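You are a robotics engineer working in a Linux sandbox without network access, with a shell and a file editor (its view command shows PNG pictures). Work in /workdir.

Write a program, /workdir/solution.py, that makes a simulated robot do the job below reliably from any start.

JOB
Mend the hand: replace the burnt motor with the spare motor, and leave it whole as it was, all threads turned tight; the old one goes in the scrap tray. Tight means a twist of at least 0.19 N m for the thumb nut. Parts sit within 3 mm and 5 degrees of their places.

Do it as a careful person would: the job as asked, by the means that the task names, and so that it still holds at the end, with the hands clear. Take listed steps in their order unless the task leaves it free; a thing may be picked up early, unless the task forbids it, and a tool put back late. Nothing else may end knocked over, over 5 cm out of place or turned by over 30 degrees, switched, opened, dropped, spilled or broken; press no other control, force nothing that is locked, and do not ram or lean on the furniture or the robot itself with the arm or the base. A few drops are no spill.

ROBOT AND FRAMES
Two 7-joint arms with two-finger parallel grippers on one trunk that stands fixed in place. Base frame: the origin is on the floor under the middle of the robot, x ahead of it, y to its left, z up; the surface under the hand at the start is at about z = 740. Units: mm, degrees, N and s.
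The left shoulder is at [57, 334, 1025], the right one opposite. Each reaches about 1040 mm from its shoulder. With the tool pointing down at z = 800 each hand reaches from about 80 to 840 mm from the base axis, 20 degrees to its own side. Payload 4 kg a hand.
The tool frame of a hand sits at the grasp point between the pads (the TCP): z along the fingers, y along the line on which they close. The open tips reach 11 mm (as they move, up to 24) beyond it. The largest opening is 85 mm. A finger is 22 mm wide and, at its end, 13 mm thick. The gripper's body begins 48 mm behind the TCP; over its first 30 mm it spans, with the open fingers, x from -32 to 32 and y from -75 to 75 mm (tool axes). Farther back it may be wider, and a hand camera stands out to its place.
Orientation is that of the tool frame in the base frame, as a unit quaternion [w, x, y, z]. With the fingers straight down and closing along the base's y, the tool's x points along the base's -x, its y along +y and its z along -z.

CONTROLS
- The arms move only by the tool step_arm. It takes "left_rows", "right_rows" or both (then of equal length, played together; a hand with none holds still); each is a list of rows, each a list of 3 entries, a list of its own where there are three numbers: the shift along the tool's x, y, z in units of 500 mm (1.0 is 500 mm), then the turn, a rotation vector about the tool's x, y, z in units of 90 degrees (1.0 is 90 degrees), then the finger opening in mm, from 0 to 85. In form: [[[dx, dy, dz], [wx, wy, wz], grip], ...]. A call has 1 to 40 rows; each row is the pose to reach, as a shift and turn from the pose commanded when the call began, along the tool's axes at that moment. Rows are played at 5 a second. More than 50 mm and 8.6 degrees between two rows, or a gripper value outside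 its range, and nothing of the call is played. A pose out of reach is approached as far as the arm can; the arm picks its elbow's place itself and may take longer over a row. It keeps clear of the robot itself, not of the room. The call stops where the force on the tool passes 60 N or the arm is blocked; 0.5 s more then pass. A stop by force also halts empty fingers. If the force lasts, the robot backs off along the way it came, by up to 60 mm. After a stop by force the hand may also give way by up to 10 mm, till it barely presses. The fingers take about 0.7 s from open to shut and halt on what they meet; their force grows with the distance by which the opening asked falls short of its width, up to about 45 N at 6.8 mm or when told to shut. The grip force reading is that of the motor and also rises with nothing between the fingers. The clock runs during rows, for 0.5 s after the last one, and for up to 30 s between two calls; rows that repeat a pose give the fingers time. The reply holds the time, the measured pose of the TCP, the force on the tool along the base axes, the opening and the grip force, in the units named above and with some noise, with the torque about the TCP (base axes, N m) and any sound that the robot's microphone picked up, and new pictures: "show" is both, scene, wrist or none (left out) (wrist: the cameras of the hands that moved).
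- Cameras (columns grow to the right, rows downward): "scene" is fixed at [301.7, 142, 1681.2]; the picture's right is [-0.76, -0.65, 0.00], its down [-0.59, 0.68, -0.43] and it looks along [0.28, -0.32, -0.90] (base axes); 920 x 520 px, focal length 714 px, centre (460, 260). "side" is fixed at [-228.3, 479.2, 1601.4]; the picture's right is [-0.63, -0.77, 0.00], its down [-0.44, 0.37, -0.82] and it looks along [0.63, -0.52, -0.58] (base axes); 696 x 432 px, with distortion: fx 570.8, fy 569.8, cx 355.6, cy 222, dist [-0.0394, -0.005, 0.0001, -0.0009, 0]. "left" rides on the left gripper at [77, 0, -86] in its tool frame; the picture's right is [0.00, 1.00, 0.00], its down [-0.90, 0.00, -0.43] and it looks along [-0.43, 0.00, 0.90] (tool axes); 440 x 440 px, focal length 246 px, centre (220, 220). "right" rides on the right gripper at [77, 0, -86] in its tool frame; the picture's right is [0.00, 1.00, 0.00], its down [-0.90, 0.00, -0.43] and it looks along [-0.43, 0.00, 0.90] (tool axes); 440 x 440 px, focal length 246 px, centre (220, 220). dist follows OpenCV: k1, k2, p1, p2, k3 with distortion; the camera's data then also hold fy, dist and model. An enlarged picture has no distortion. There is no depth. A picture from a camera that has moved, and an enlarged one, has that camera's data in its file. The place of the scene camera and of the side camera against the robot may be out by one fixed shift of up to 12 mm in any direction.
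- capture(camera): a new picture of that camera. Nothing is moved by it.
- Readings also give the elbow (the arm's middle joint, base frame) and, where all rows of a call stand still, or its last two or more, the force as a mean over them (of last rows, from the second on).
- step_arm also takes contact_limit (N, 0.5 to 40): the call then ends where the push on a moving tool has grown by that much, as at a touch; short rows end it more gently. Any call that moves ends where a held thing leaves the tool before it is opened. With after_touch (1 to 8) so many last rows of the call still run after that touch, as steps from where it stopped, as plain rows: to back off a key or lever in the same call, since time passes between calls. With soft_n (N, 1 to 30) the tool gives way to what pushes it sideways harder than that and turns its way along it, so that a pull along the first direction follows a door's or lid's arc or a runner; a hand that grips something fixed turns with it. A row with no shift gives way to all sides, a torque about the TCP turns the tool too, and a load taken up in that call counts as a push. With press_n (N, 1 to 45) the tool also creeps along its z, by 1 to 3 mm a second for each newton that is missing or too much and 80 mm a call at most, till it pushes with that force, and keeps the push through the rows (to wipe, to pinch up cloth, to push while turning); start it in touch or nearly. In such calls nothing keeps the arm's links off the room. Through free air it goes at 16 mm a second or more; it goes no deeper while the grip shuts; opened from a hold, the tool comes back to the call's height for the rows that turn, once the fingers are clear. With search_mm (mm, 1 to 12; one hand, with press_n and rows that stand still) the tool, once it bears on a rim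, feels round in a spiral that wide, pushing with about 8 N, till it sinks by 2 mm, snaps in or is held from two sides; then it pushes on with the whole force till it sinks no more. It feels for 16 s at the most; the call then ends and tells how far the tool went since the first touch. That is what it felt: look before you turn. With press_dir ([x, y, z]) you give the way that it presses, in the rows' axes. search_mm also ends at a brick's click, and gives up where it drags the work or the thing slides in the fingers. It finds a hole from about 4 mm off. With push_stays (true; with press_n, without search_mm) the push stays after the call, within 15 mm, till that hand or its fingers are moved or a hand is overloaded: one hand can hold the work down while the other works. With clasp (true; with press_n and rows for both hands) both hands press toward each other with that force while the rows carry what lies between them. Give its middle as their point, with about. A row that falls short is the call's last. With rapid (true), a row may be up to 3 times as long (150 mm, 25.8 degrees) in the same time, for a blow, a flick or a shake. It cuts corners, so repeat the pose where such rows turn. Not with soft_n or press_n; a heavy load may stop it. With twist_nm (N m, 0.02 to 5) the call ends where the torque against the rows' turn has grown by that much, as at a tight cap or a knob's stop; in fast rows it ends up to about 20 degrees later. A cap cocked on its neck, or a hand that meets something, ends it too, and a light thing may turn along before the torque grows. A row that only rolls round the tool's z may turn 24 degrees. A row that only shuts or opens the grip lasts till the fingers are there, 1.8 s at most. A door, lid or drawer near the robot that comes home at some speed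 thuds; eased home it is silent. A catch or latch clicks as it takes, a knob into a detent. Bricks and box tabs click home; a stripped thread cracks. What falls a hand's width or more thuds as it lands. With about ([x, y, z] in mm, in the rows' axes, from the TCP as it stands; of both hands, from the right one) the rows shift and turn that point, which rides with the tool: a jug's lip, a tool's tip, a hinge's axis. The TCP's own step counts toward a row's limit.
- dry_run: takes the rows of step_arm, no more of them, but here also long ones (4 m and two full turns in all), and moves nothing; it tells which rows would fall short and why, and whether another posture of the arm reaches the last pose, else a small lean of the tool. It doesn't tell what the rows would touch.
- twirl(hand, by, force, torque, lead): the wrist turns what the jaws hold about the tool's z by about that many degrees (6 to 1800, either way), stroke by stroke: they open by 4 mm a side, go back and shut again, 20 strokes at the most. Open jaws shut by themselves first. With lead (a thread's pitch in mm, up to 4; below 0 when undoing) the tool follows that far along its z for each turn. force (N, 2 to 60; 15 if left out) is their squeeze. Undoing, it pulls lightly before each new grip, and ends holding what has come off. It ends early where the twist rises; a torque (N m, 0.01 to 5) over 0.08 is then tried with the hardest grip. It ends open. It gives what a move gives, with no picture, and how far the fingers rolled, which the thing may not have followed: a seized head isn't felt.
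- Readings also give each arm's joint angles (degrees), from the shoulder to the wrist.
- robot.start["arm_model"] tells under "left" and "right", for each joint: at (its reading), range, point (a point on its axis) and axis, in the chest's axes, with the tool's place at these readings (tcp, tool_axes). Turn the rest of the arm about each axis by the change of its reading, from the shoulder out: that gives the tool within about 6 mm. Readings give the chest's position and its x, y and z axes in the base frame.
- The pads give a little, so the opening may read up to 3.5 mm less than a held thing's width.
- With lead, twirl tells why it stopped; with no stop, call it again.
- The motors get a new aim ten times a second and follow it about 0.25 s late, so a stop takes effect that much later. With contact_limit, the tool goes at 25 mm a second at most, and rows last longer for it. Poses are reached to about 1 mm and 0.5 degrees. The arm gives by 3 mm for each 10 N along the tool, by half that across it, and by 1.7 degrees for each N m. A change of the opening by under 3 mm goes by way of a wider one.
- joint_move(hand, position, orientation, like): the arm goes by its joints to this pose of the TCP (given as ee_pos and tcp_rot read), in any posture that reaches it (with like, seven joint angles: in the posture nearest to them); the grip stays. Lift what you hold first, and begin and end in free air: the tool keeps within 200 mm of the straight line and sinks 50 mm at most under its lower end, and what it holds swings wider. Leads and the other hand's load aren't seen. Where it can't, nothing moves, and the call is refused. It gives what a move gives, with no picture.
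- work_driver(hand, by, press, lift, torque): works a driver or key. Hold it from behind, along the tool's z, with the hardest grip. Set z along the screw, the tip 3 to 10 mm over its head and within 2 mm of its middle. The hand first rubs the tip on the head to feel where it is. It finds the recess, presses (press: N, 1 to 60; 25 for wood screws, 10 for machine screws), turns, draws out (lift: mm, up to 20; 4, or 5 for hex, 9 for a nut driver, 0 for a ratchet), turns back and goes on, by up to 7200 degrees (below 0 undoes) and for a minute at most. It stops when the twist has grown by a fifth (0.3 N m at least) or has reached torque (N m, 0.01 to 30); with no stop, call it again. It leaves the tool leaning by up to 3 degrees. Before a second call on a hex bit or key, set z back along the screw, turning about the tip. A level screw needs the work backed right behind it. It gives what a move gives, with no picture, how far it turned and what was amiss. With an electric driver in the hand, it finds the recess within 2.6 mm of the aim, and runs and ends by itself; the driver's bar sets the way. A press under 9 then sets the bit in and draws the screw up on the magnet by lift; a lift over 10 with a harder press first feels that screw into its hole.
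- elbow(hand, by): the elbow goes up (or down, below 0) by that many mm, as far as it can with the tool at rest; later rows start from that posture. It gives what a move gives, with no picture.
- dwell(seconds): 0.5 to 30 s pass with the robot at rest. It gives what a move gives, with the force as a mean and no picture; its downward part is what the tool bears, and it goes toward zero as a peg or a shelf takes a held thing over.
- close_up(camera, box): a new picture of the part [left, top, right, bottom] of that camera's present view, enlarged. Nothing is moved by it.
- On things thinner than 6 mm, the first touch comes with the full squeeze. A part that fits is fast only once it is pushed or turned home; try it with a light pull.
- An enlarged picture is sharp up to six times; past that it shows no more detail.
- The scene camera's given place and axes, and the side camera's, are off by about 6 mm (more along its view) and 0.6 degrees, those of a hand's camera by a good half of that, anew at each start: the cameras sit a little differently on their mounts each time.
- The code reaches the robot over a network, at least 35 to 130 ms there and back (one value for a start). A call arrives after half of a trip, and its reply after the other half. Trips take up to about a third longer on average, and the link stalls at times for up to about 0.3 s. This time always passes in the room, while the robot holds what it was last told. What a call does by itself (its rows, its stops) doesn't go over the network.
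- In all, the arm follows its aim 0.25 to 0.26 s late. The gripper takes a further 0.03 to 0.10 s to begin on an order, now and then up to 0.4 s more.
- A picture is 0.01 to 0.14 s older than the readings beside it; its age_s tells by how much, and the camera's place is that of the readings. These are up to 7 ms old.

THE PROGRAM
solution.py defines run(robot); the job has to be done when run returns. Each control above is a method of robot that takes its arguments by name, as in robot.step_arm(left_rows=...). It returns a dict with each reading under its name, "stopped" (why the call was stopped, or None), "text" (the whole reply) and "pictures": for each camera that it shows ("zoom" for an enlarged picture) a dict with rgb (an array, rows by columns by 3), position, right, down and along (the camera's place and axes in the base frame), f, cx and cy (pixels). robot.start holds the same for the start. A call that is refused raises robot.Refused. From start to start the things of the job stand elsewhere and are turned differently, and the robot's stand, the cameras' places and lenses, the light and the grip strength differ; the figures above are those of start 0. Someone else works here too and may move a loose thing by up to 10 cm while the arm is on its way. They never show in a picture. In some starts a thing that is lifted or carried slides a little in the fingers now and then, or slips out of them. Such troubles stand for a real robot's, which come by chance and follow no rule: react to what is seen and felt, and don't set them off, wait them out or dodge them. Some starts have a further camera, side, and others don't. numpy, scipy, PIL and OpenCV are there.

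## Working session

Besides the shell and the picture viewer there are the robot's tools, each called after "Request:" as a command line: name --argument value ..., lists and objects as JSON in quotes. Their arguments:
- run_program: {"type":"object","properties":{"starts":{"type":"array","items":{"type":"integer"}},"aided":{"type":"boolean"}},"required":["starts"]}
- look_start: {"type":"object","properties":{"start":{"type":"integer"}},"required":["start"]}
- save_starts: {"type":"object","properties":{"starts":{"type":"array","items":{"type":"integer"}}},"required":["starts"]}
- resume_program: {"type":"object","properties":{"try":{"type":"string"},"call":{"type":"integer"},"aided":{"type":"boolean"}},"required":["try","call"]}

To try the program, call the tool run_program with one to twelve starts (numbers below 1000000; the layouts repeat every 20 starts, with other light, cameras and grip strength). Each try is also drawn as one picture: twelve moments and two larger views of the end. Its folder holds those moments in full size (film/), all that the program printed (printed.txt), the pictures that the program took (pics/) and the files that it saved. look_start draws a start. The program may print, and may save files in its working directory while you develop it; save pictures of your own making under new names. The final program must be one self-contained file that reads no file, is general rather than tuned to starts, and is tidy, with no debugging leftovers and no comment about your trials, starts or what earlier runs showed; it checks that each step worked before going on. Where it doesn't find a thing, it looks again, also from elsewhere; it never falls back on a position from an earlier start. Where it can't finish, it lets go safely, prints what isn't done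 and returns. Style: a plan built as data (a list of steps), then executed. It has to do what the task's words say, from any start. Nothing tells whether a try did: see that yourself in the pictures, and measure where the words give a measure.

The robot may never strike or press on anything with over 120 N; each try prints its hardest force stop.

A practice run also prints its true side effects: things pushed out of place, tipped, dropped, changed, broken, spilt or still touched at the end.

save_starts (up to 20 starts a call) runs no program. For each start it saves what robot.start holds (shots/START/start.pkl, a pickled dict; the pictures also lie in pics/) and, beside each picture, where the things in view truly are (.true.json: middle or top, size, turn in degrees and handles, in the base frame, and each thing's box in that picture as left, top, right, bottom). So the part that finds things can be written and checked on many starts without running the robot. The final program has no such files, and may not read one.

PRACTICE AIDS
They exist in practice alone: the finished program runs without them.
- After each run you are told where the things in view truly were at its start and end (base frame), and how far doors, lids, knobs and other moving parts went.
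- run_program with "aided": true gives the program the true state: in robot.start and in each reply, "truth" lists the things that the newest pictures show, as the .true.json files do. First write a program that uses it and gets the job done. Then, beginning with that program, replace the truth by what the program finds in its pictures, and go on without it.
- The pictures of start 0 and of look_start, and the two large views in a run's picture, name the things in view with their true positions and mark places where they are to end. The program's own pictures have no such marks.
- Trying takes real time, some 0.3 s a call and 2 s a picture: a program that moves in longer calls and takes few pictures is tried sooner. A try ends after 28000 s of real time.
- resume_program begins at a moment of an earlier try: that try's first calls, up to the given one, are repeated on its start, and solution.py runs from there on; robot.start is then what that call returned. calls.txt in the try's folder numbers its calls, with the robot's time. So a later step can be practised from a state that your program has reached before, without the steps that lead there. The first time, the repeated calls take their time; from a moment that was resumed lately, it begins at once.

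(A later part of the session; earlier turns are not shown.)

View /tmp/m0.png

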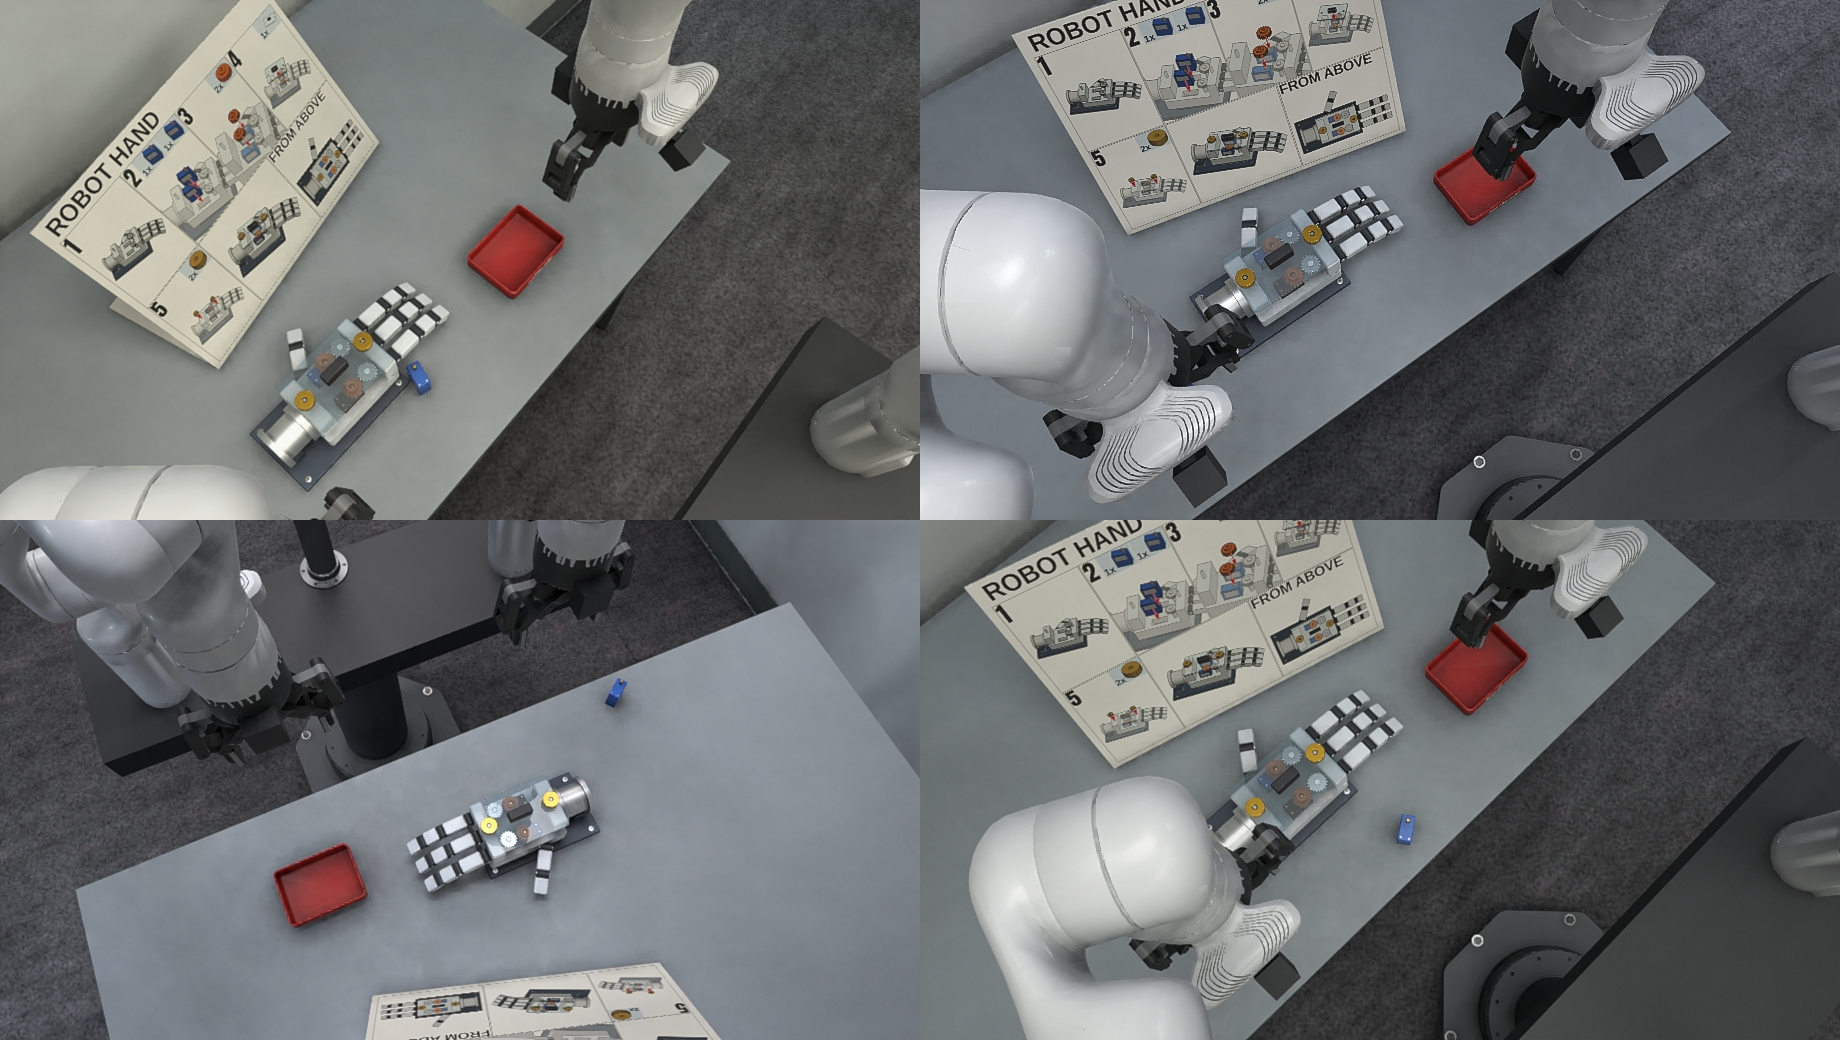

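View /tmp/m3.png

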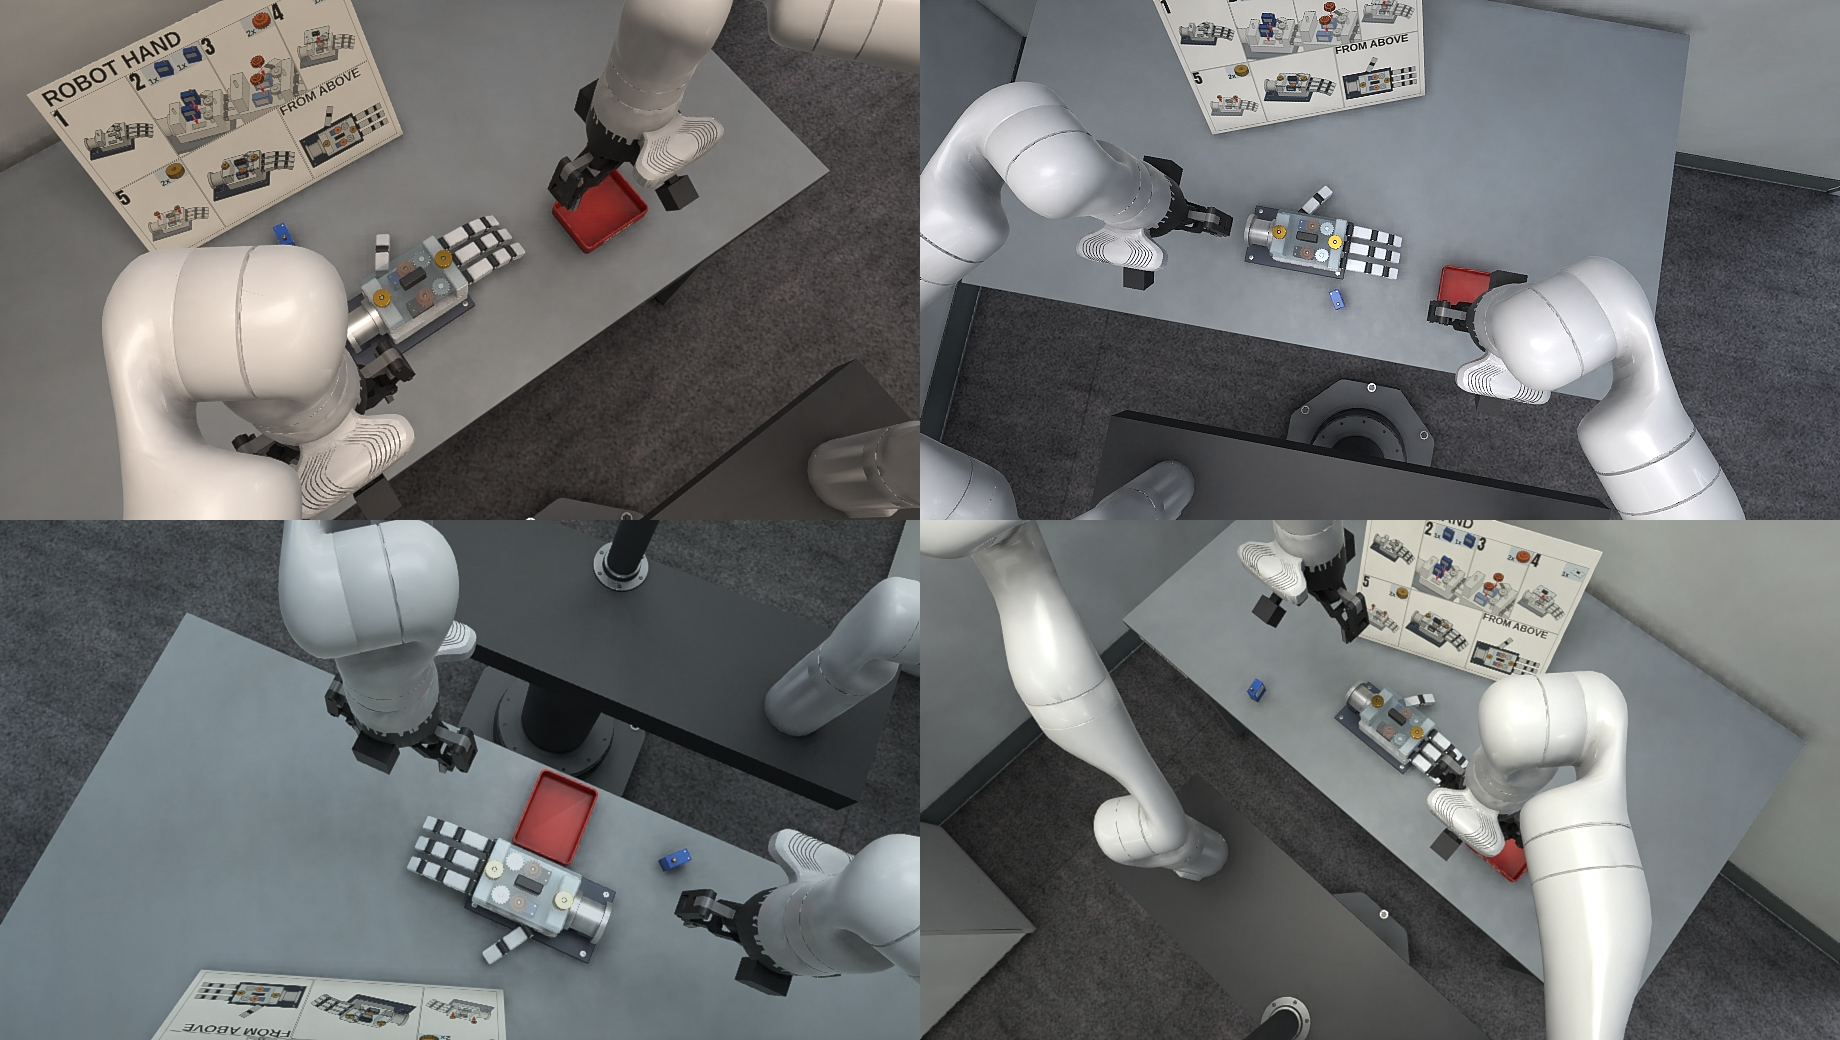

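View /tmp/m4.png

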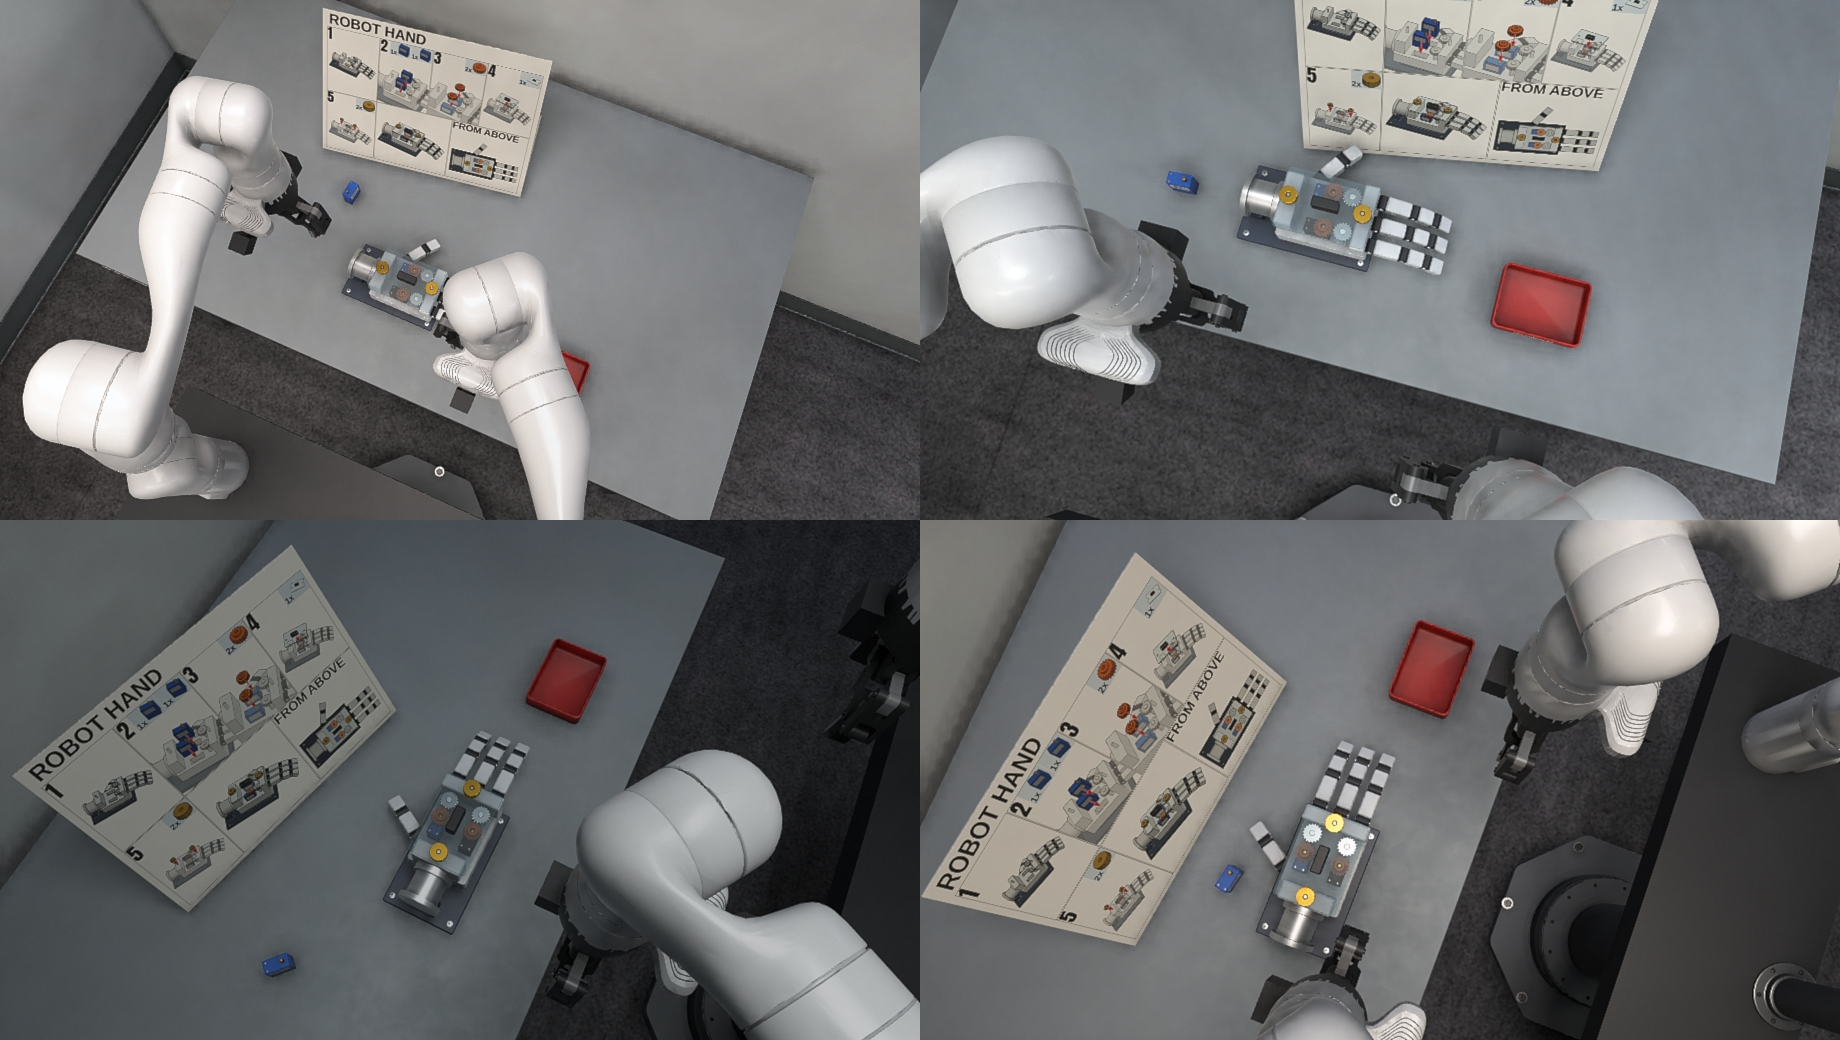

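```bash
mkdir -p /workdir/dev; cd /workdir; cat > dev/base.py <<'E'
import numpy as np, cv2, pickle
from scipy.spatial.transform import Rotation as Rot

def quat_R(q):
    return Rot.from_quat([q[1], q[2], q[3], q[0]]).as_matrix()
def down(yaw=0.0, tilt=0.0):
    R0 = np.diag([-1.0, 1.0, -1.0])
    return Rot.from_euler('z', yaw, degrees=True).as_matrix() @ R0 @ Rot.from_euler('y', tilt, degrees=True).as_matrix()
class Arm:
    def __init__(s, robot, side):
        s.robot=robot; s.side=side; s.last=robot.start
        s.p=np.array(s.last[side+'_ee_pos'],float); s.R=quat_R(s.last[side+'_tcp_rot']); s.grip=min(85,s.last[side+'_width'])
    def sync(s):
        s.p=np.array(s.last[s.side+'_ee_pos'],float); s.R=quat_R(s.last[s.side+'_tcp_rot'])
    def move(s,p=None,R=None,grip=None,step=40,hold=0,**kw):
        p=s.p if p is None else np.array(p,float); R=s.R if R is None else R
        g=s.grip if grip is None else grip
        d=s.R.T@(p-s.p); w=Rot.from_matrix(s.R.T@R).as_rotvec(degrees=True)
        n=int(max(1,np.ceil(np.linalg.norm(d)/step),np.ceil(np.linalg.norm(w)/8)))
        rows=[[list(d*(i+1)/n/500),list(w*(i+1)/n/90),g] for i in range(n)]
        rows+= [rows[-1]]*hold
        r=s.robot.step_arm(**{s.side+'_rows':rows},**kw)
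        s.last=r; s.p=p; s.R=R; s.grip=g
        if r['stopped']: print('STOPPED',r['stopped']); s.sync()
        return r
    def rep(s,tag=''):
        r=s.last;k=s.side
        print(tag,'t',r['time_s'],'pos',r[k+'_ee_pos'],'F',r[k+'_contact_force'],'T',r[k+'_torque'],'w',r[k+'_width'],r[k+'_grasp_force'],'stop',r['stopped'])
def project(cam,P):
    d=np.asarray(P,float)-cam['position']
    z=d@cam['along']
    return np.stack([cam['cx']+cam['f']*(d@cam['right'])/z, cam['cy']+cam['f']*(d@cam['down'])/z],-1)
def box_at(cam,P,half):
    u,v=project(cam,P)
    return [int(u-half),int(v-half),int(u+half),int(v+half)]
E
cat dev/base.py > solution.py; cat >> solution.py <<'E'
def run(robot):
    sc=robot.start['pictures']['scene']
    print(robot.start.get('truth'))
    for b in ([30,0,390,370],[140,130,290,280],[200,40,350,190],[270,100,390,220],[240,270,460,490],[290,320,400,430],[390,345,450,405]):
        r=robot.close_up(camera='scene',box=b)
        print({k:(v if k!='rgb' else v.shape) for k,v in r['pictures']['zoom'].items()}, r.get('time_s'))
    print(r['text'])
    L=Arm(robot,'left')
    L.move([560,57,950],down(0),hold=2,show='wrist'); L.rep()
    cam=L.last['pictures']['left']
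    r=robot.close_up(camera='left',box=box_at(cam,[590,57,830],90))
    print({k:(v if k!='rgb' else v.shape) for k,v in r['pictures']['zoom'].items()})
    L.move([590,57,890],down(0),hold=2,show='wrist'); L.rep()
    cam=L.last['pictures']['left']
    robot.close_up(camera='left',box=box_at(cam,[590,57,830],110))
    robot.close_up(camera='left',box=box_at(cam,[566,57,815],50))
    robot.close_up(camera='left',box=box_at(cam,[590,106,838],37))
    L.move([640,57,890],down(0),hold=2,show='wrist'); L.rep()
    cam=L.last['pictures']['left']
    robot.close_up(camera='left',box=box_at(cam,[590,57,830],110))
    robot.close_up(camera='left',box=box_at(cam,[566,57,815],50))
    robot.close_up(camera='left',box=box_at(cam,[526,-18,775],37))
    print(L.last['text'])
E
```

```text
(no output)
```

Request:
run_program --starts '[0]' --aided true

```text
start 0: the program ran to its end; ended at 7 s after 17 calls; force stops 0; side effects: none; picture: runs/002_start0/film.png
truly, at the start (base frame, mm): finger motor middle [614.0, 64.0, 798.0], turned -90.0 degrees; spare motor middle [526.0, -18.0, 764.0], turned -18.0 degrees; drive gear middle [566.0, 55.0, 818.0], turned -90.0 degrees; drive gear middle [614.0, 55.0, 818.0], turned -90.0 degrees; gear guard middle [590.0, 57.0, 838.0], turned -90.0 degrees; thumb nut middle [590.0, 106.0, 838.0], turned -90.0 degrees; thumb nut middle [590.0, 8.0, 838.0], turned -90.0 degrees; burnt motor middle [566.0, 64.0, 798.0], turned -90.0 degrees; scrap tray top [550.0, -250.0, 744.0], turned -90.0 degrees; scrap tray middle [550.0, -250.0, 753.0], turned -90.0 degrees
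truly, at the end (base frame, mm): finger motor middle [614.0, 64.0, 798.0], turned -90.0 degrees; spare motor middle [526.0, -18.0, 764.0], turned -18.0 degrees; drive gear middle [566.0, 55.0, 818.0], turned -90.0 degrees; drive gear middle [614.0, 55.0, 818.0], turned -90.0 degrees; gear guard middle [590.0, 57.0, 838.0], turned -90.0 degrees; thumb nut middle [590.0, 106.0, 838.0], turned -90.0 degrees; thumb nut middle [590.0, 8.0, 838.0], turned -90.0 degrees; burnt motor middle [566.0, 64.0, 798.0], turned -90.0 degrees; scrap tray top [550.0, -250.0, 744.0], turned -90.0 degrees; leaflet middle [882.0, -34.0, 873.0], turned -77.0 degrees; scrap tray middle [550.0, -250.0, 753.0], turned -90.0 degrees
3, 'rgb': (520, 920, 3)} None
{'position': array([ 301.7,  142. , 1681.2]), 'right': array([-0.7574, -0.653 ,  0.    ]), 'down': array([-0.5899,  0.6842, -0.4289]), 'along': array([ 0.28  , -0.3248, -0.9034]), 'f': 3095.5, 'cx': 1023.3, 'cy': 693.3, 'age_s': 0.016, 'rgb': (520, 920, 3)} None
{'position': array([ 301.7,  142. , 1681.2]), 'right': array([-0.7574, -0.653 ,  0.    ]), 'down': array([-0.5899,  0.6842, -0.4289]), 'along': array([ 0.28  , -0.3248, -0.9034]), 'f': 1688.4, 'cx': 720.0, 'cy': -23.6, 'age_s': 0.023, 'rgb': (520, 920, 3)} None
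{'position': array([ 301.7,  142. , 1681.2]), 'right': array([-0.7574, -0.653 ,  0.    ]), 'down': array([-0.5899,  0.6842, -0.4289]), 'along': array([ 0.28  , -0.3248, -0.9034]), 'f': 3376.9, 'cx': 1003.6, 'cy': -283.6, 'age_s': 0.029, 'rgb': (520, 920, 3)} None
{'position': array([ 301.7,  142. , 1681.2]), 'right': array([-0.7574, -0.653 ,  0.    ]), 'down': array([-0.5899,  0.6842, -0.4289]), 'along': array([ 0.28  , -0.3248, -0.9034]), 'f': 6191.0, 'cx': 806.7, 'cy': -736.7, 'age_s': 0.025, 'rgb': (520, 920, 3)} None
8.67 times; it has an f, cx and cy of its own
 t 3.4 pos [560.6, 56.8, 950.1] F [0.1, -0.2, 0.3] T [0.01, 0.0, 0.02] w 85.1 0.0 stop None
{'position': array([ 483.7,   57.1, 1035.8]), 'right': array([ 1.e-04,  1.e+00, -1.e-04]), 'down': array([ 9.025e-01, -1.000e-04,  4.306e-01]), 'along': array([ 4.306e-01, -2.000e-04, -9.025e-01]), 'f': 601.0, 'cx': 222.4, 'cy': 202.9, 'age_s': 0.015, 'rgb': (440, 440, 3)}
 t 5.0 pos [590.1, 58.3, 889.9] F [0.7, 0.0, 0.8] T [0.0, 0.03, 0.01] w 85.1 0.1 stop None
 t 6.8 pos [640.0, 58.7, 888.9] F [-0.6, -0.4, -0.2] T [-0.02, 0.03, -0.01] w 85.1 0.1 stop None
time_s: 6.8
left_ee_pos: [640.0, 58.7, 888.9]
left_tcp_rot: [0.0, 0.0, 1.0, 0.0]
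left_contact_force: [-0.6, -0.4, -0.2]
left_mean force: [0.66, -0.28, 0.06]
left_torque: [-0.02, 0.03, -0.01]
left_width: 85.1
left_grasp_force: 0.1
left_joint angles: [6.9, 63.3, -57.6, 50.3, 49.1, 85.4, 132.5]
left_elbow: [430.9, 292.9, 1220.6]
right_ee_pos: [479.1, -256.6, 1048.9]
right_tcp_rot: [0.0, 0.001, 1.0, 0.0]
right_contact_force: [0.2, -0.5, 0.1]
right_mean force: [0.1, -0.07, 0.34]
right_torque: [0.01, 0.02, 0.0]
right_width: 85.1
right_grasp_force: 0.1
right_joint angles: [-33.6, 33.4, -73.9, 84.9, 32.0, 85.5, 139.8]
right_elbow: [244.4, -465.0, 1380.9]
left joints allow a turn about the tool's z of: [40.0, -340.0]
chest position: [-0.1, 0.1, 1024.5]
chest axes: [[1.0, 0.0, 0.0], [0.0, 1.0, 0.0], [0.0, 0.0, 1.0]]
```

```bash
cd /workdir; ls runs/002_start0 runs/002_start0/pics runs/002_start0/film; cat runs/002_start0/calls.txt; head -c 1500 runs/002_start0/printed.txt
```

```text
runs/002_start0:
calls.txt
film
film.png
pics
printed.txt
solution.py

runs/002_start0/film:
00_0s.png
01_0s.png
02_0s.png
03_5s.png
04_5s.png
05_5s.png
06_5s.png
07_5s.png
08_5s.png
09_7s.png
10_7s.png
11_7s.png

runs/002_start0/pics:
000_left.json
000_left.png
000_right.json
000_right.png
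000_scene.json
000_scene.png
000_side.json
000_side.png
001_zoom.json
001_zoom.png
002_zoom.json
002_zoom.png
003_zoom.json
003_zoom.png
004_zoom.json
004_zoom.png
005_zoom.json
005_zoom.png
006_zoom.json
006_zoom.png
007_zoom.json
007_zoom.png
008_left.json
008_left.png
009_zoom.json
009_zoom.png
010_left.json
010_left.png
011_zoom.json
011_zoom.png
013_zoom.json
013_zoom.png
014_zoom.json
014_zoom.png
015_left.json
015_left.png
016_zoom.json
016_zoom.png
017_zoom.json
017_zoom.png
018_zoom.json
018_zoom.png
1 0.1 s close_up
2 0.3 s close_up
3 0.4 s close_up
4 0.6 s close_up
5 0.7 s close_up
6 0.8 s close_up
7 1.0 s close_up
8 3.4 s step_arm
9 3.5 s close_up
10 5.0 s step_arm
11 5.1 s close_up
12 5.2 s close_up
13 5.3 s close_up
14 6.8 s step_arm
15 6.9 s close_up
16 7.0 s close_up
17 7.2 s close_up
[{'name': 'finger motor', 'centre': [614.0, 64.0, 798.0], 'size': [34.0, 18.0, 48.0], 'yaw': -90.0, 'tilt': 0, 'foot_top_z': [774.0, 821.0]}, {'name': 'spare motor', 'centre': [526.0, -18.0, 764.0], 'size': [34.0, 18.0, 48.0], 'yaw': -18.0, 'tilt': 0, 'foot_top_z': [740.0, 787.0]}, {'name': 'drive gear', 'centre': [566.0, 55.0, 818.0], 'size': [25.0, 24.0, 12.0], 'yaw': -90.0, 'tilt': 0, 'foot_top_z': [812.0, 824.0]}, {'name': 'drive gear', 'centre': [614.0, 55.0, 818.0], 'size': [25.0, 24.0, 12.0], 'yaw': -90.0, 'tilt': 0, 'foot_top_z': [812.0, 824.0]}, {'name': 'gear guard', 'centre': [590.0, 57.0, 838.0], 'size': [122.0, 84.0, 22.0], 'yaw': -90.0, 'tilt': 0, 'foot_top_z': [827.0, 849.0]}, {'name': 'thumb nut', 'centre': [590.0, 106.0, 838.0], 'size': [23.0, 22.0, 14.0], 'yaw': -90.0, 'tilt': 0, 'foot_top_z': [831.0, 845.0]}, {'name': 'thumb nut', 'centre': [590.0, 8.0, 838.0], 'size': [23.0, 22.0, 14.0], 'yaw': -90.0, 'tilt': 0, 'foot_top_z': [831.0, 845.0]}, {'name': 'burnt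 motor', 'centre': [566.0, 64.0, 798.0], 'size': [34.0, 18.0, 48.0], 'yaw': -90.0, 'tilt': 0, 'foot_top_z': [774.0, 821.0]}, {'name': 'scrap tray', 'top': [550.0, -250.0, 744.0], 'size': [112.0, 82.0], 'yaw': -90.0}, {'name': 'scrap tray', 'centre': [550.0, -250.0, 753.0], 'size': [120.0, 90.0, 26.0], 'yaw': -90.0, 'tilt': 0, 'foot_top_z': [740.0, 766.0]}]
{'position': array([ 301.7,  142. , 1681.2]), 'right': array([-0.7574, -0.653 ,  0.    ]), 'down': array([-0.5899,  0.6842, -0.4289]), 'along': array
```

View /workdir/runs/002_start0/pics/001_zoom.png

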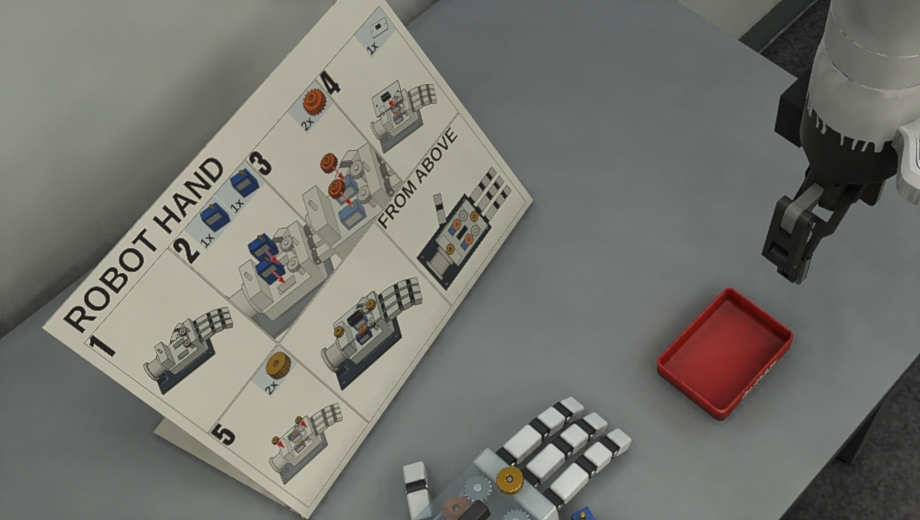

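View /workdir/runs/002_start0/pics/002_zoom.png

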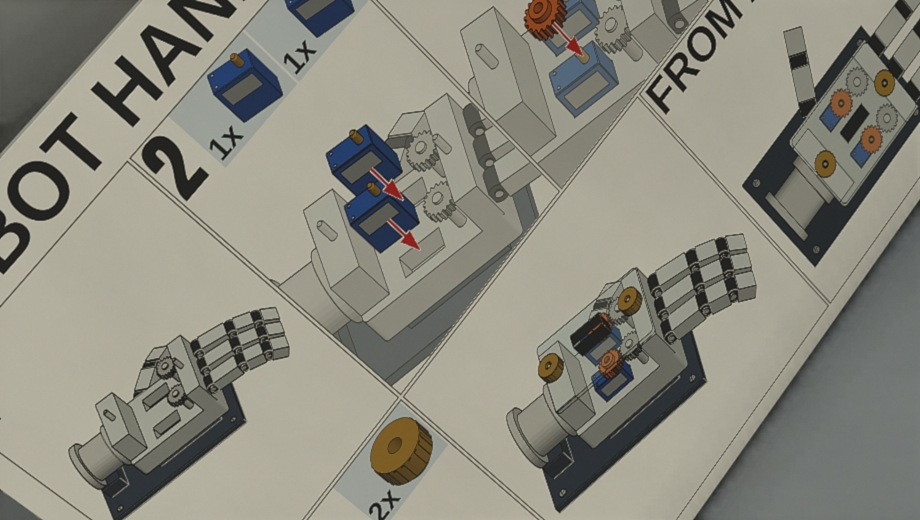

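View /workdir/runs/002_start0/pics/006_zoom.png

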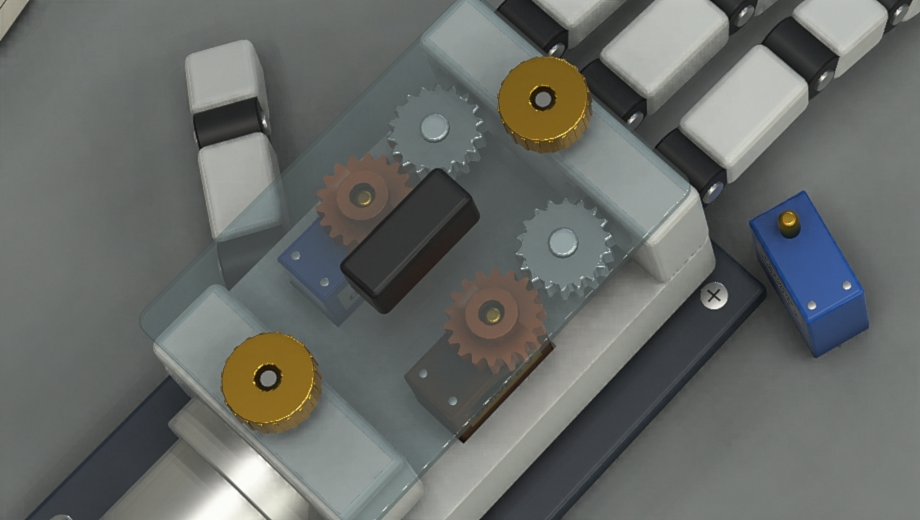

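```bash
cd /workdir; cat > dev/mont.py <<'E'
import sys
from PIL import Image, ImageDraw
import os
out=sys.argv[1]; cols=int(sys.argv[2]); fs=sys.argv[3:]
ims=[Image.open(f).convert('RGB') for f in fs]
S=int(os.environ.get('S',0))
if S: ims=[i.resize((S,int(S*i.height/i.width)),Image.LANCZOS) for i in ims]
w=max(i.width for i in ims); h=max(i.height for i in ims)
W=Image.new('RGB',(w*cols,h*((len(ims)+cols-1)//cols)))
for k,(i,f) in enumerate(zip(ims,fs)):
    ImageDraw.Draw(i).text((3,3),os.path.basename(f)[:-4],fill=(255,255,0))
    W.paste(i,((k%cols)*w,(k//cols)*h))
W.save(out)
E
cd runs/002_start0/pics; python3 /workdir/dev/mont.py /tmp/a.png 3 009_zoom.png 010_left.png 011_zoom.png 013_zoom.png 014_zoom.png 015_left.png 016_zoom.png 017_zoom.png 018_zoom.png
```

```text
(no output)
```

View /tmp/a.png

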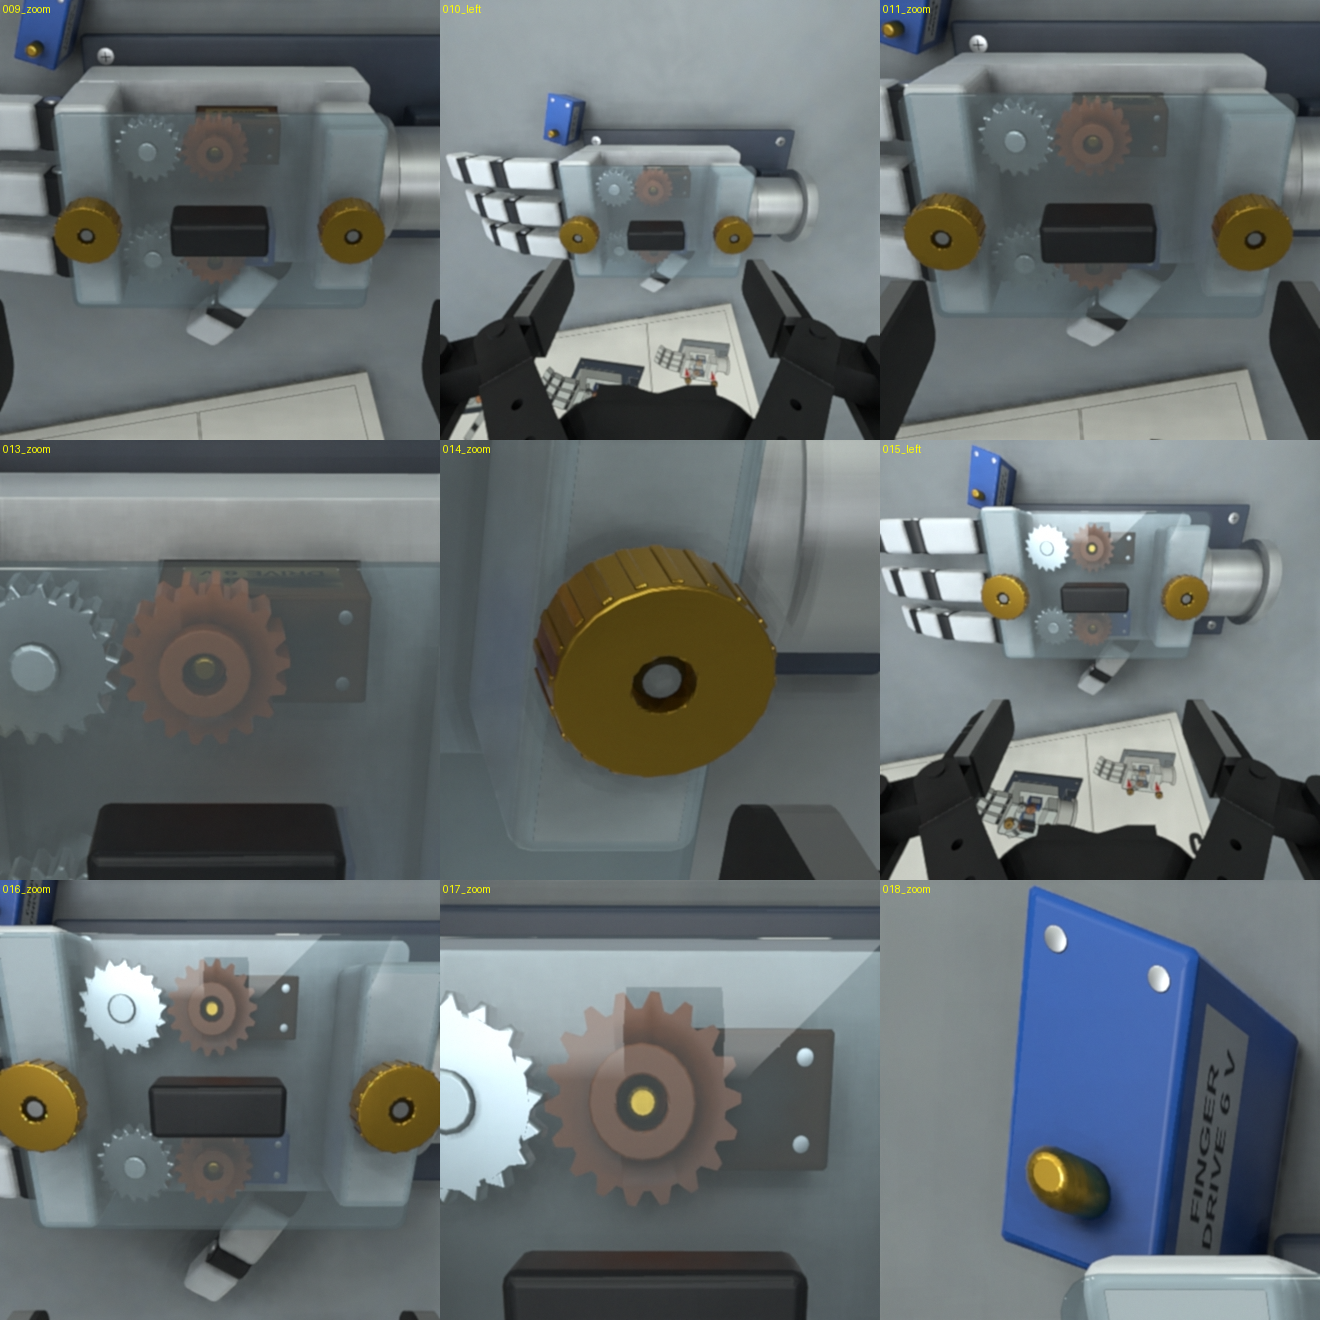

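```bash
cd /workdir; cat > dev/base.py <<'E'
import numpy as np, cv2, pickle
from scipy.spatial.transform import Rotation as Rot

def quat_R(q):
    return Rot.from_quat([q[1], q[2], q[3], q[0]]).as_matrix()
def down(yaw=0.0, tilt=0.0):
    R0 = np.diag([-1.0, 1.0, -1.0])
    return Rot.from_euler('z', yaw, degrees=True).as_matrix() @ R0 @ Rot.from_euler('y', tilt, degrees=True).as_matrix()
class Arm:
    def __init__(s, robot, side):
        s.robot=robot; s.side=side; s.take(robot.start); s.grip=min(85,s.last[side+'_width']); s.n=0
    def take(s,r):
        s.last=r
        s.p=np.array(r[s.side+'_ee_pos'],float); s.R=quat_R(r[s.side+'_tcp_rot']); return r
    def move(s,p=None,R=None,grip=None,step=40,hold=0,**kw):
        p=s.p if p is None else np.array(p,float); R=s.R if R is None else R
        g=s.grip if grip is None else grip
        d=s.R.T@(p-s.p); w=Rot.from_matrix(s.R.T@R).as_rotvec(degrees=True)
        n=int(max(1,np.ceil(np.linalg.norm(d)/step),np.ceil(np.linalg.norm(w)/8)))
        rows=[[list(d*(i+1)/n/500),list(w*(i+1)/n/90),g] for i in range(n)]
        rows+= [rows[-1]]*hold
        s.grip=g
        return s.take(s.robot.step_arm(**{s.side+'_rows':rows},**kw))
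    def fine(s,p,R,tol=0.25,**kw):
        s.move(p,R,hold=1,**kw)
        for i in range(4):
            e=np.linalg.norm(s.p-p); a=np.linalg.norm(Rot.from_matrix(s.R.T@R).as_rotvec(degrees=True))
            print('   fine',i,np.round(s.p-p,1),round(a,2))
            if e<tol and a<0.25: break
            s.move(p,R,hold=1)
    def jaws(s,g):
        s.move(grip=g)
    def rep(s,tag=''):
        r=s.last;k=s.side
        print(tag,'t',r['time_s'],'pos',r[k+'_ee_pos'],'q',r[k+'_tcp_rot'],'F',r.get(k+'_mean force',r[k+'_contact_force']),'T',r[k+'_torque'],'w',r[k+'_width'],r[k+'_grasp_force'],'stop',r['stopped'], extra(r))
    def cam(s):
        return s.robot.capture(camera=s.side)['pictures'][s.side]
    def zoom(s,P,mm,cam=None):
        T=s.p+s.R@np.array([77,0,-86.]); a=s.R@np.array([-.431,0,.902]); rt=s.R@np.array([0,1.,0]); 
        cam=dict(position=T,along=a,right=rt,down=np.cross(a,rt),f=245.9,cx=220,cy=220)
        half=max(36.7,245.9*mm/((np.array(P)-T)@a))
        return s.robot.close_up(camera=s.side,box=box_at(cam,P,half))
def extra(r):
    skip=('time_s','left_','right_','chest','left joints','right joints')
    return [l for l in r['text'].split('\n') if not l.startswith(skip)]
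def project(cam,P):
    d=np.asarray(P,float)-cam['position']
    z=d@cam['along']
    return np.stack([cam['cx']+cam['f']*(d@cam['right'])/z, cam['cy']+cam['f']*(d@cam['down'])/z],-1)
def box_at(cam,P,half):
    u,v=project(cam,P)
    u=np.clip(u,half,440-half); v=np.clip(v,half,440-half)
    return [int(u-half),int(v-half),int(u+half),int(v+half)]
def truth(robot,name):
    r=robot.capture(camera='scene')
    print([(t['name'],t.get('centre'),t.get('yaw'),t.get('tilt')) for t in r['truth'] if name in t['name']])
E
cat dev/base.py > solution.py; cat >> solution.py <<'E'
def run(robot):
    L=Arm(robot,'left')
    L.move([520,260,900],down(0),grip=0); 
    for g in (0,22,45):
        L.fine(np.array([520,260,772.]),down(0),grip=g); L.rep('above')
        L.move([520,260,750],step=2,contact_limit=3); L.rep('touch %d'%g)
        L.take(robot.dwell(seconds=0.5)); L.rep('dwell')
    L.move([520,260,900],grip=30)
    L.move([590,106,900],down(90))
    L.fine(np.array([590,106,875.]),down(90))
    L.zoom([590,106,838],30)
    L.move([590,106,857.5],down(90),step=4,contact_limit=5); L.rep('down')
    L.fine(np.array([590,106,857.5]),down(90))
    L.zoom([590,106,838],30)
    L.jaws(0); L.rep('shut')
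    L.zoom([590,106,838],30)
    L.take(robot.twirl(hand='left',by=-360,force=15,torque=0.5,lead=-1.0)); L.rep('twirl'); print(L.last['text'])
    L.zoom([590,106,838],30)
    truth(robot,'nut')
    L.take(robot.twirl(hand='left',by=-1080,force=15,lead=-1.0)); L.rep('twirl')
    L.zoom([590,106,838],30)
    truth(robot,'nut')
E
```

```text
(no output)
```

Request:
run_program --starts '[0]' --aided true

```text
start 0: the program ran to its end; ended at 142 s after 45 calls; force stops 0; side effects: hr guard is still touched; picture: runs/003_start0/film.png
truly, at the start (base frame, mm): finger motor middle [614.0, 64.0, 798.0], turned -90.0 degrees; spare motor middle [526.0, -18.0, 764.0], turned -18.0 degrees; drive gear middle [566.0, 55.0, 818.0], turned -90.0 degrees; drive gear middle [614.0, 55.0, 818.0], turned -90.0 degrees; gear guard middle [590.0, 57.0, 838.0], turned -90.0 degrees; thumb nut middle [590.0, 106.0, 838.0], turned -90.0 degrees; thumb nut middle [590.0, 8.0, 838.0], turned -90.0 degrees; burnt motor middle [566.0, 64.0, 798.0], turned -90.0 degrees; scrap tray top [550.0, -250.0, 744.0], turned -90.0 degrees; scrap tray middle [550.0, -250.0, 753.0], turned -90.0 degrees
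truly, at the end (base frame, mm): finger motor middle [614.0, 64.0, 798.0], turned -90.0 degrees; spare motor middle [526.0, -18.0, 764.0], turned -18.0 degrees; drive gear middle [566.0, 55.0, 818.0], turned -90.0 degrees; drive gear middle [614.0, 55.0, 818.0], turned -90.0 degrees; gear guard middle [590.0, 57.0, 838.0], turned -90.0 degrees; thumb nut middle [590.0, 106.0, 841.0], turned -20.0 degrees; thumb nut middle [590.0, 8.0, 838.0], turned -90.0 degrees; burnt motor middle [566.0, 64.0, 798.0], turned -90.0 degrees; scrap tray top [550.0, -250.0, 744.0], turned -90.0 degrees; scrap tray middle [550.0, -250.0, 753.0], turned -90.0 degrees; leaflet middle [882.0, -34.0, 873.0], turned -77.0 degrees
.05, -0.01, -0.02] w 44.5 0.1 stop None []
touch 45 t 26.0 pos [520.0, 259.8, 761.7] q [0.0, -0.002, 1.0, 0.0] F [-0.1, 0.4, -0.1] T [0.03, -0.02, -0.01] w 44.5 0.1 stop stopped in row 8 (left hand): the force on the tool changed by as much as was asked; the commanded pose now lies on the row's line, as far along as the tool got ["stopped in row 8 (left hand): the force on the tool changed by as much as was asked; the commanded pose now lies on the row's line, as far along as the tool got"]
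dwell t 27.1 pos [520.1, 259.9, 761.7] q [0.0, -0.002, 1.0, 0.0] F [-0.1, -0.01, -0.12] T [0.0, 0.0, 0.04] w 44.5 0.0 stop None []
   fine 0 [-0.3  1.   0. ] 0.16
   fine 1 [0.5 0.2 0.2] 0.11
   fine 2 [-0.2 -0.3  1.1] 0.46
   fine 3 [ 0.2 -0.2 -0.2] 0.11
down t 38.4 pos [589.9, 106.1, 858.1] q [0.001, 0.707, -0.707, 0.0] F [0.4, -0.3, -0.7] T [-0.01, -0.01, 0.01] w 29.8 0.1 stop None []
   fine 0 [ 0.6 -0.3 -0.4] 0.11
   fine 1 [0.  0.3 0.6] 0.11
   fine 2 [0.  0.3 0.4] 0.11
   fine 3 [-1.  -0.6 -0.5] 0.47
shut t 44.9 pos [590.0, 106.1, 857.6] q [0.0, 0.707, -0.707, -0.004] F [-0.54, 0.21, 0.5] T [0.07, 0.15, 0.03] w 22.2 44.5 stop None []
twirl t 72.2 pos [590.1, 106.2, 858.8] q [-0.003, 0.707, 0.708, -0.002] F [-0.14, -0.12, -0.19] T [-0.01, -0.02, -0.02] w 34.6 0.0 stop None ['fingers rolled: -360.0', 'strokes: 3']
time_s: 72.2
left_ee_pos: [590.1, 106.2, 858.8]
left_tcp_rot: [-0.003, 0.707, 0.708, -0.002]
left_contact_force: [0.3, -0.9, 0.1]
left_mean force: [-0.14, -0.12, -0.19]
left_torque: [-0.01, -0.02, -0.02]
left_width: 34.6
left_grasp_force: 0.0
left_joint angles: [29.8, 46.0, 13.7, 73.2, -11.2, 62.6, -105.0]
left_elbow: [327.5, 183.8, 1315.6]
right_ee_pos: [479.0, -256.8, 1048.9]
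right_tcp_rot: [0.0, 0.001, 1.0, 0.0]
right_contact_force: [0.7, -0.1, 0.2]
right_mean force: [0.01, 0.06, 0.13]
right_torque: [0.0, -0.03, -0.01]
right_width: 85.1
right_grasp_force: 0.0
right_joint angles: [-33.6, 33.3, -73.9, 85.0, 32.0, 85.5, 139.8]
right_elbow: [241.1, -463.7, 1378.7]
chest position: [-0.1, 0.1, 1024.5]
chest axes: [[1.0, 0.0, 0.0], [0.0, 1.0, 0.0], [0.0, 0.0, 1.0]]
fingers rolled: -360.0
strokes: 3
[('thumb nut', [590.0, 106.0, 839.0], -90.0, 0), ('thumb nut', [590.0, 8.0, 838.0], -90.0, 0)]
twirl t 141.7 pos [590.6, 106.6, 861.6] q [0.001, 0.176, 0.984, -0.005] F [0.17, 0.96, 0.03] T [0.04, 0.01, -0.03] w 34.0 0.1 stop None ['fingers rolled: -790.0', 'strokes: 5']
[('thumb nut', [590.0, 106.0, 841.0], -20.0, 0), ('thumb nut', [590.0, 8.0, 838.0], -90.0, 0)]
```

```bash
cd /workdir; head -24 runs/003_start0/printed.txt | cut -c1-150; cd runs/003_start0/pics;  python3 /workdir/dev/mont.py /tmp/a.png 3 0*_zoom.png; cat ../calls.txt | tail -8
```

```text
   fine 0 [-0.5  1.1 -0.6] 0.28
   fine 1 [0.2 0.4 0.2] 0.28
   fine 2 [ 0.5 -1.1  0.5] 0.43
   fine 3 [-0.4  0.4  0.3] 0.16
above t 7.7 pos [519.7, 260.4, 772.4] q [-0.001, -0.001, 1.0, 0.0] F [-0.1, 0.1, 0.2] T [0.0, -0.02, 0.0] w 0.0 35.4 stop None []
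touch 0 t 9.6 pos [519.6, 260.1, 763.9] q [-0.001, -0.001, 1.0, 0.0] F [-0.7, -0.2, -0.1] T [-0.01, 0.0, 0.04] w 0.0 35.6 stop stopped in row 6 (left 
dwell t 10.7 pos [519.6, 260.0, 763.9] q [-0.001, -0.001, 1.0, 0.0] F [-0.16, 0.28, -0.18] T [-0.05, 0.01, -0.03] w 0.0 35.5 stop None []
   fine 0 [ 0.3 -1.1 -0.2] 0.11
   fine 1 [ 0.2  0.2 -0.5] 0.16
   fine 2 [ 0.2  0.2 -0.4] 0.36
   fine 3 [ 0.3 -0.2 -0.2] 0.41
above t 15.8 pos [520.0, 260.3, 772.4] q [-0.001, -0.002, 1.0, 0.0] F [-0.5, 0.3, -0.2] T [-0.01, 0.03, 0.03] w 22.0 0.0 stop None []
touch 22 t 17.7 pos [519.6, 260.3, 764.1] q [0.0, -0.002, 1.0, 0.0] F [0.7, 0.3, 0.6] T [0.02, -0.03, -0.04] w 22.0 0.0 stop stopped in row 7 (left ha
dwell t 18.8 pos [519.7, 260.3, 764.1] q [0.0, -0.002, 1.0, 0.0] F [0.0, -0.13, 0.13] T [-0.02, -0.02, 0.02] w 22.0 0.0 stop None []
   fine 0 [ 0.2 -0.7 -0.5] 0.23
   fine 1 [-0.4  0.1 -0.5] 0.34
   fine 2 [0.4 0.6 0.6] 0.23
   fine 3 [ 0.  -0.4  0.3] 0.34
above t 23.9 pos [520.0, 259.8, 772.4] q [0.0, -0.002, 1.0, 0.0] F [-0.2, 0.2, 0.4] T [0.05, -0.01, -0.02] w 44.5 0.1 stop None []
touch 45 t 26.0 pos [520.0, 259.8, 761.7] q [0.0, -0.002, 1.0, 0.0] F [-0.1, 0.4, -0.1] T [0.03, -0.02, -0.01] w 44.5 0.1 stop stopped in row 8 (left 
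dwell t 27.1 pos [520.1, 259.9, 761.7] q [0.0, -0.002, 1.0, 0.0] F [-0.1, -0.01, -0.12] T [0.0, 0.0, 0.04] w 44.5 0.0 stop None []
   fine 0 [-0.3  1.   0. ] 0.16
   fine 1 [0.5 0.2 0.2] 0.11
   fine 2 [-0.2 -0.3  1.1] 0.46
38 44.9 s step_arm
39 45.0 s close_up
40 72.2 s twirl
41 72.3 s close_up
42 72.4 s capture
43 141.7 s twirl
44 141.8 s close_up
45 141.9 s capture
```

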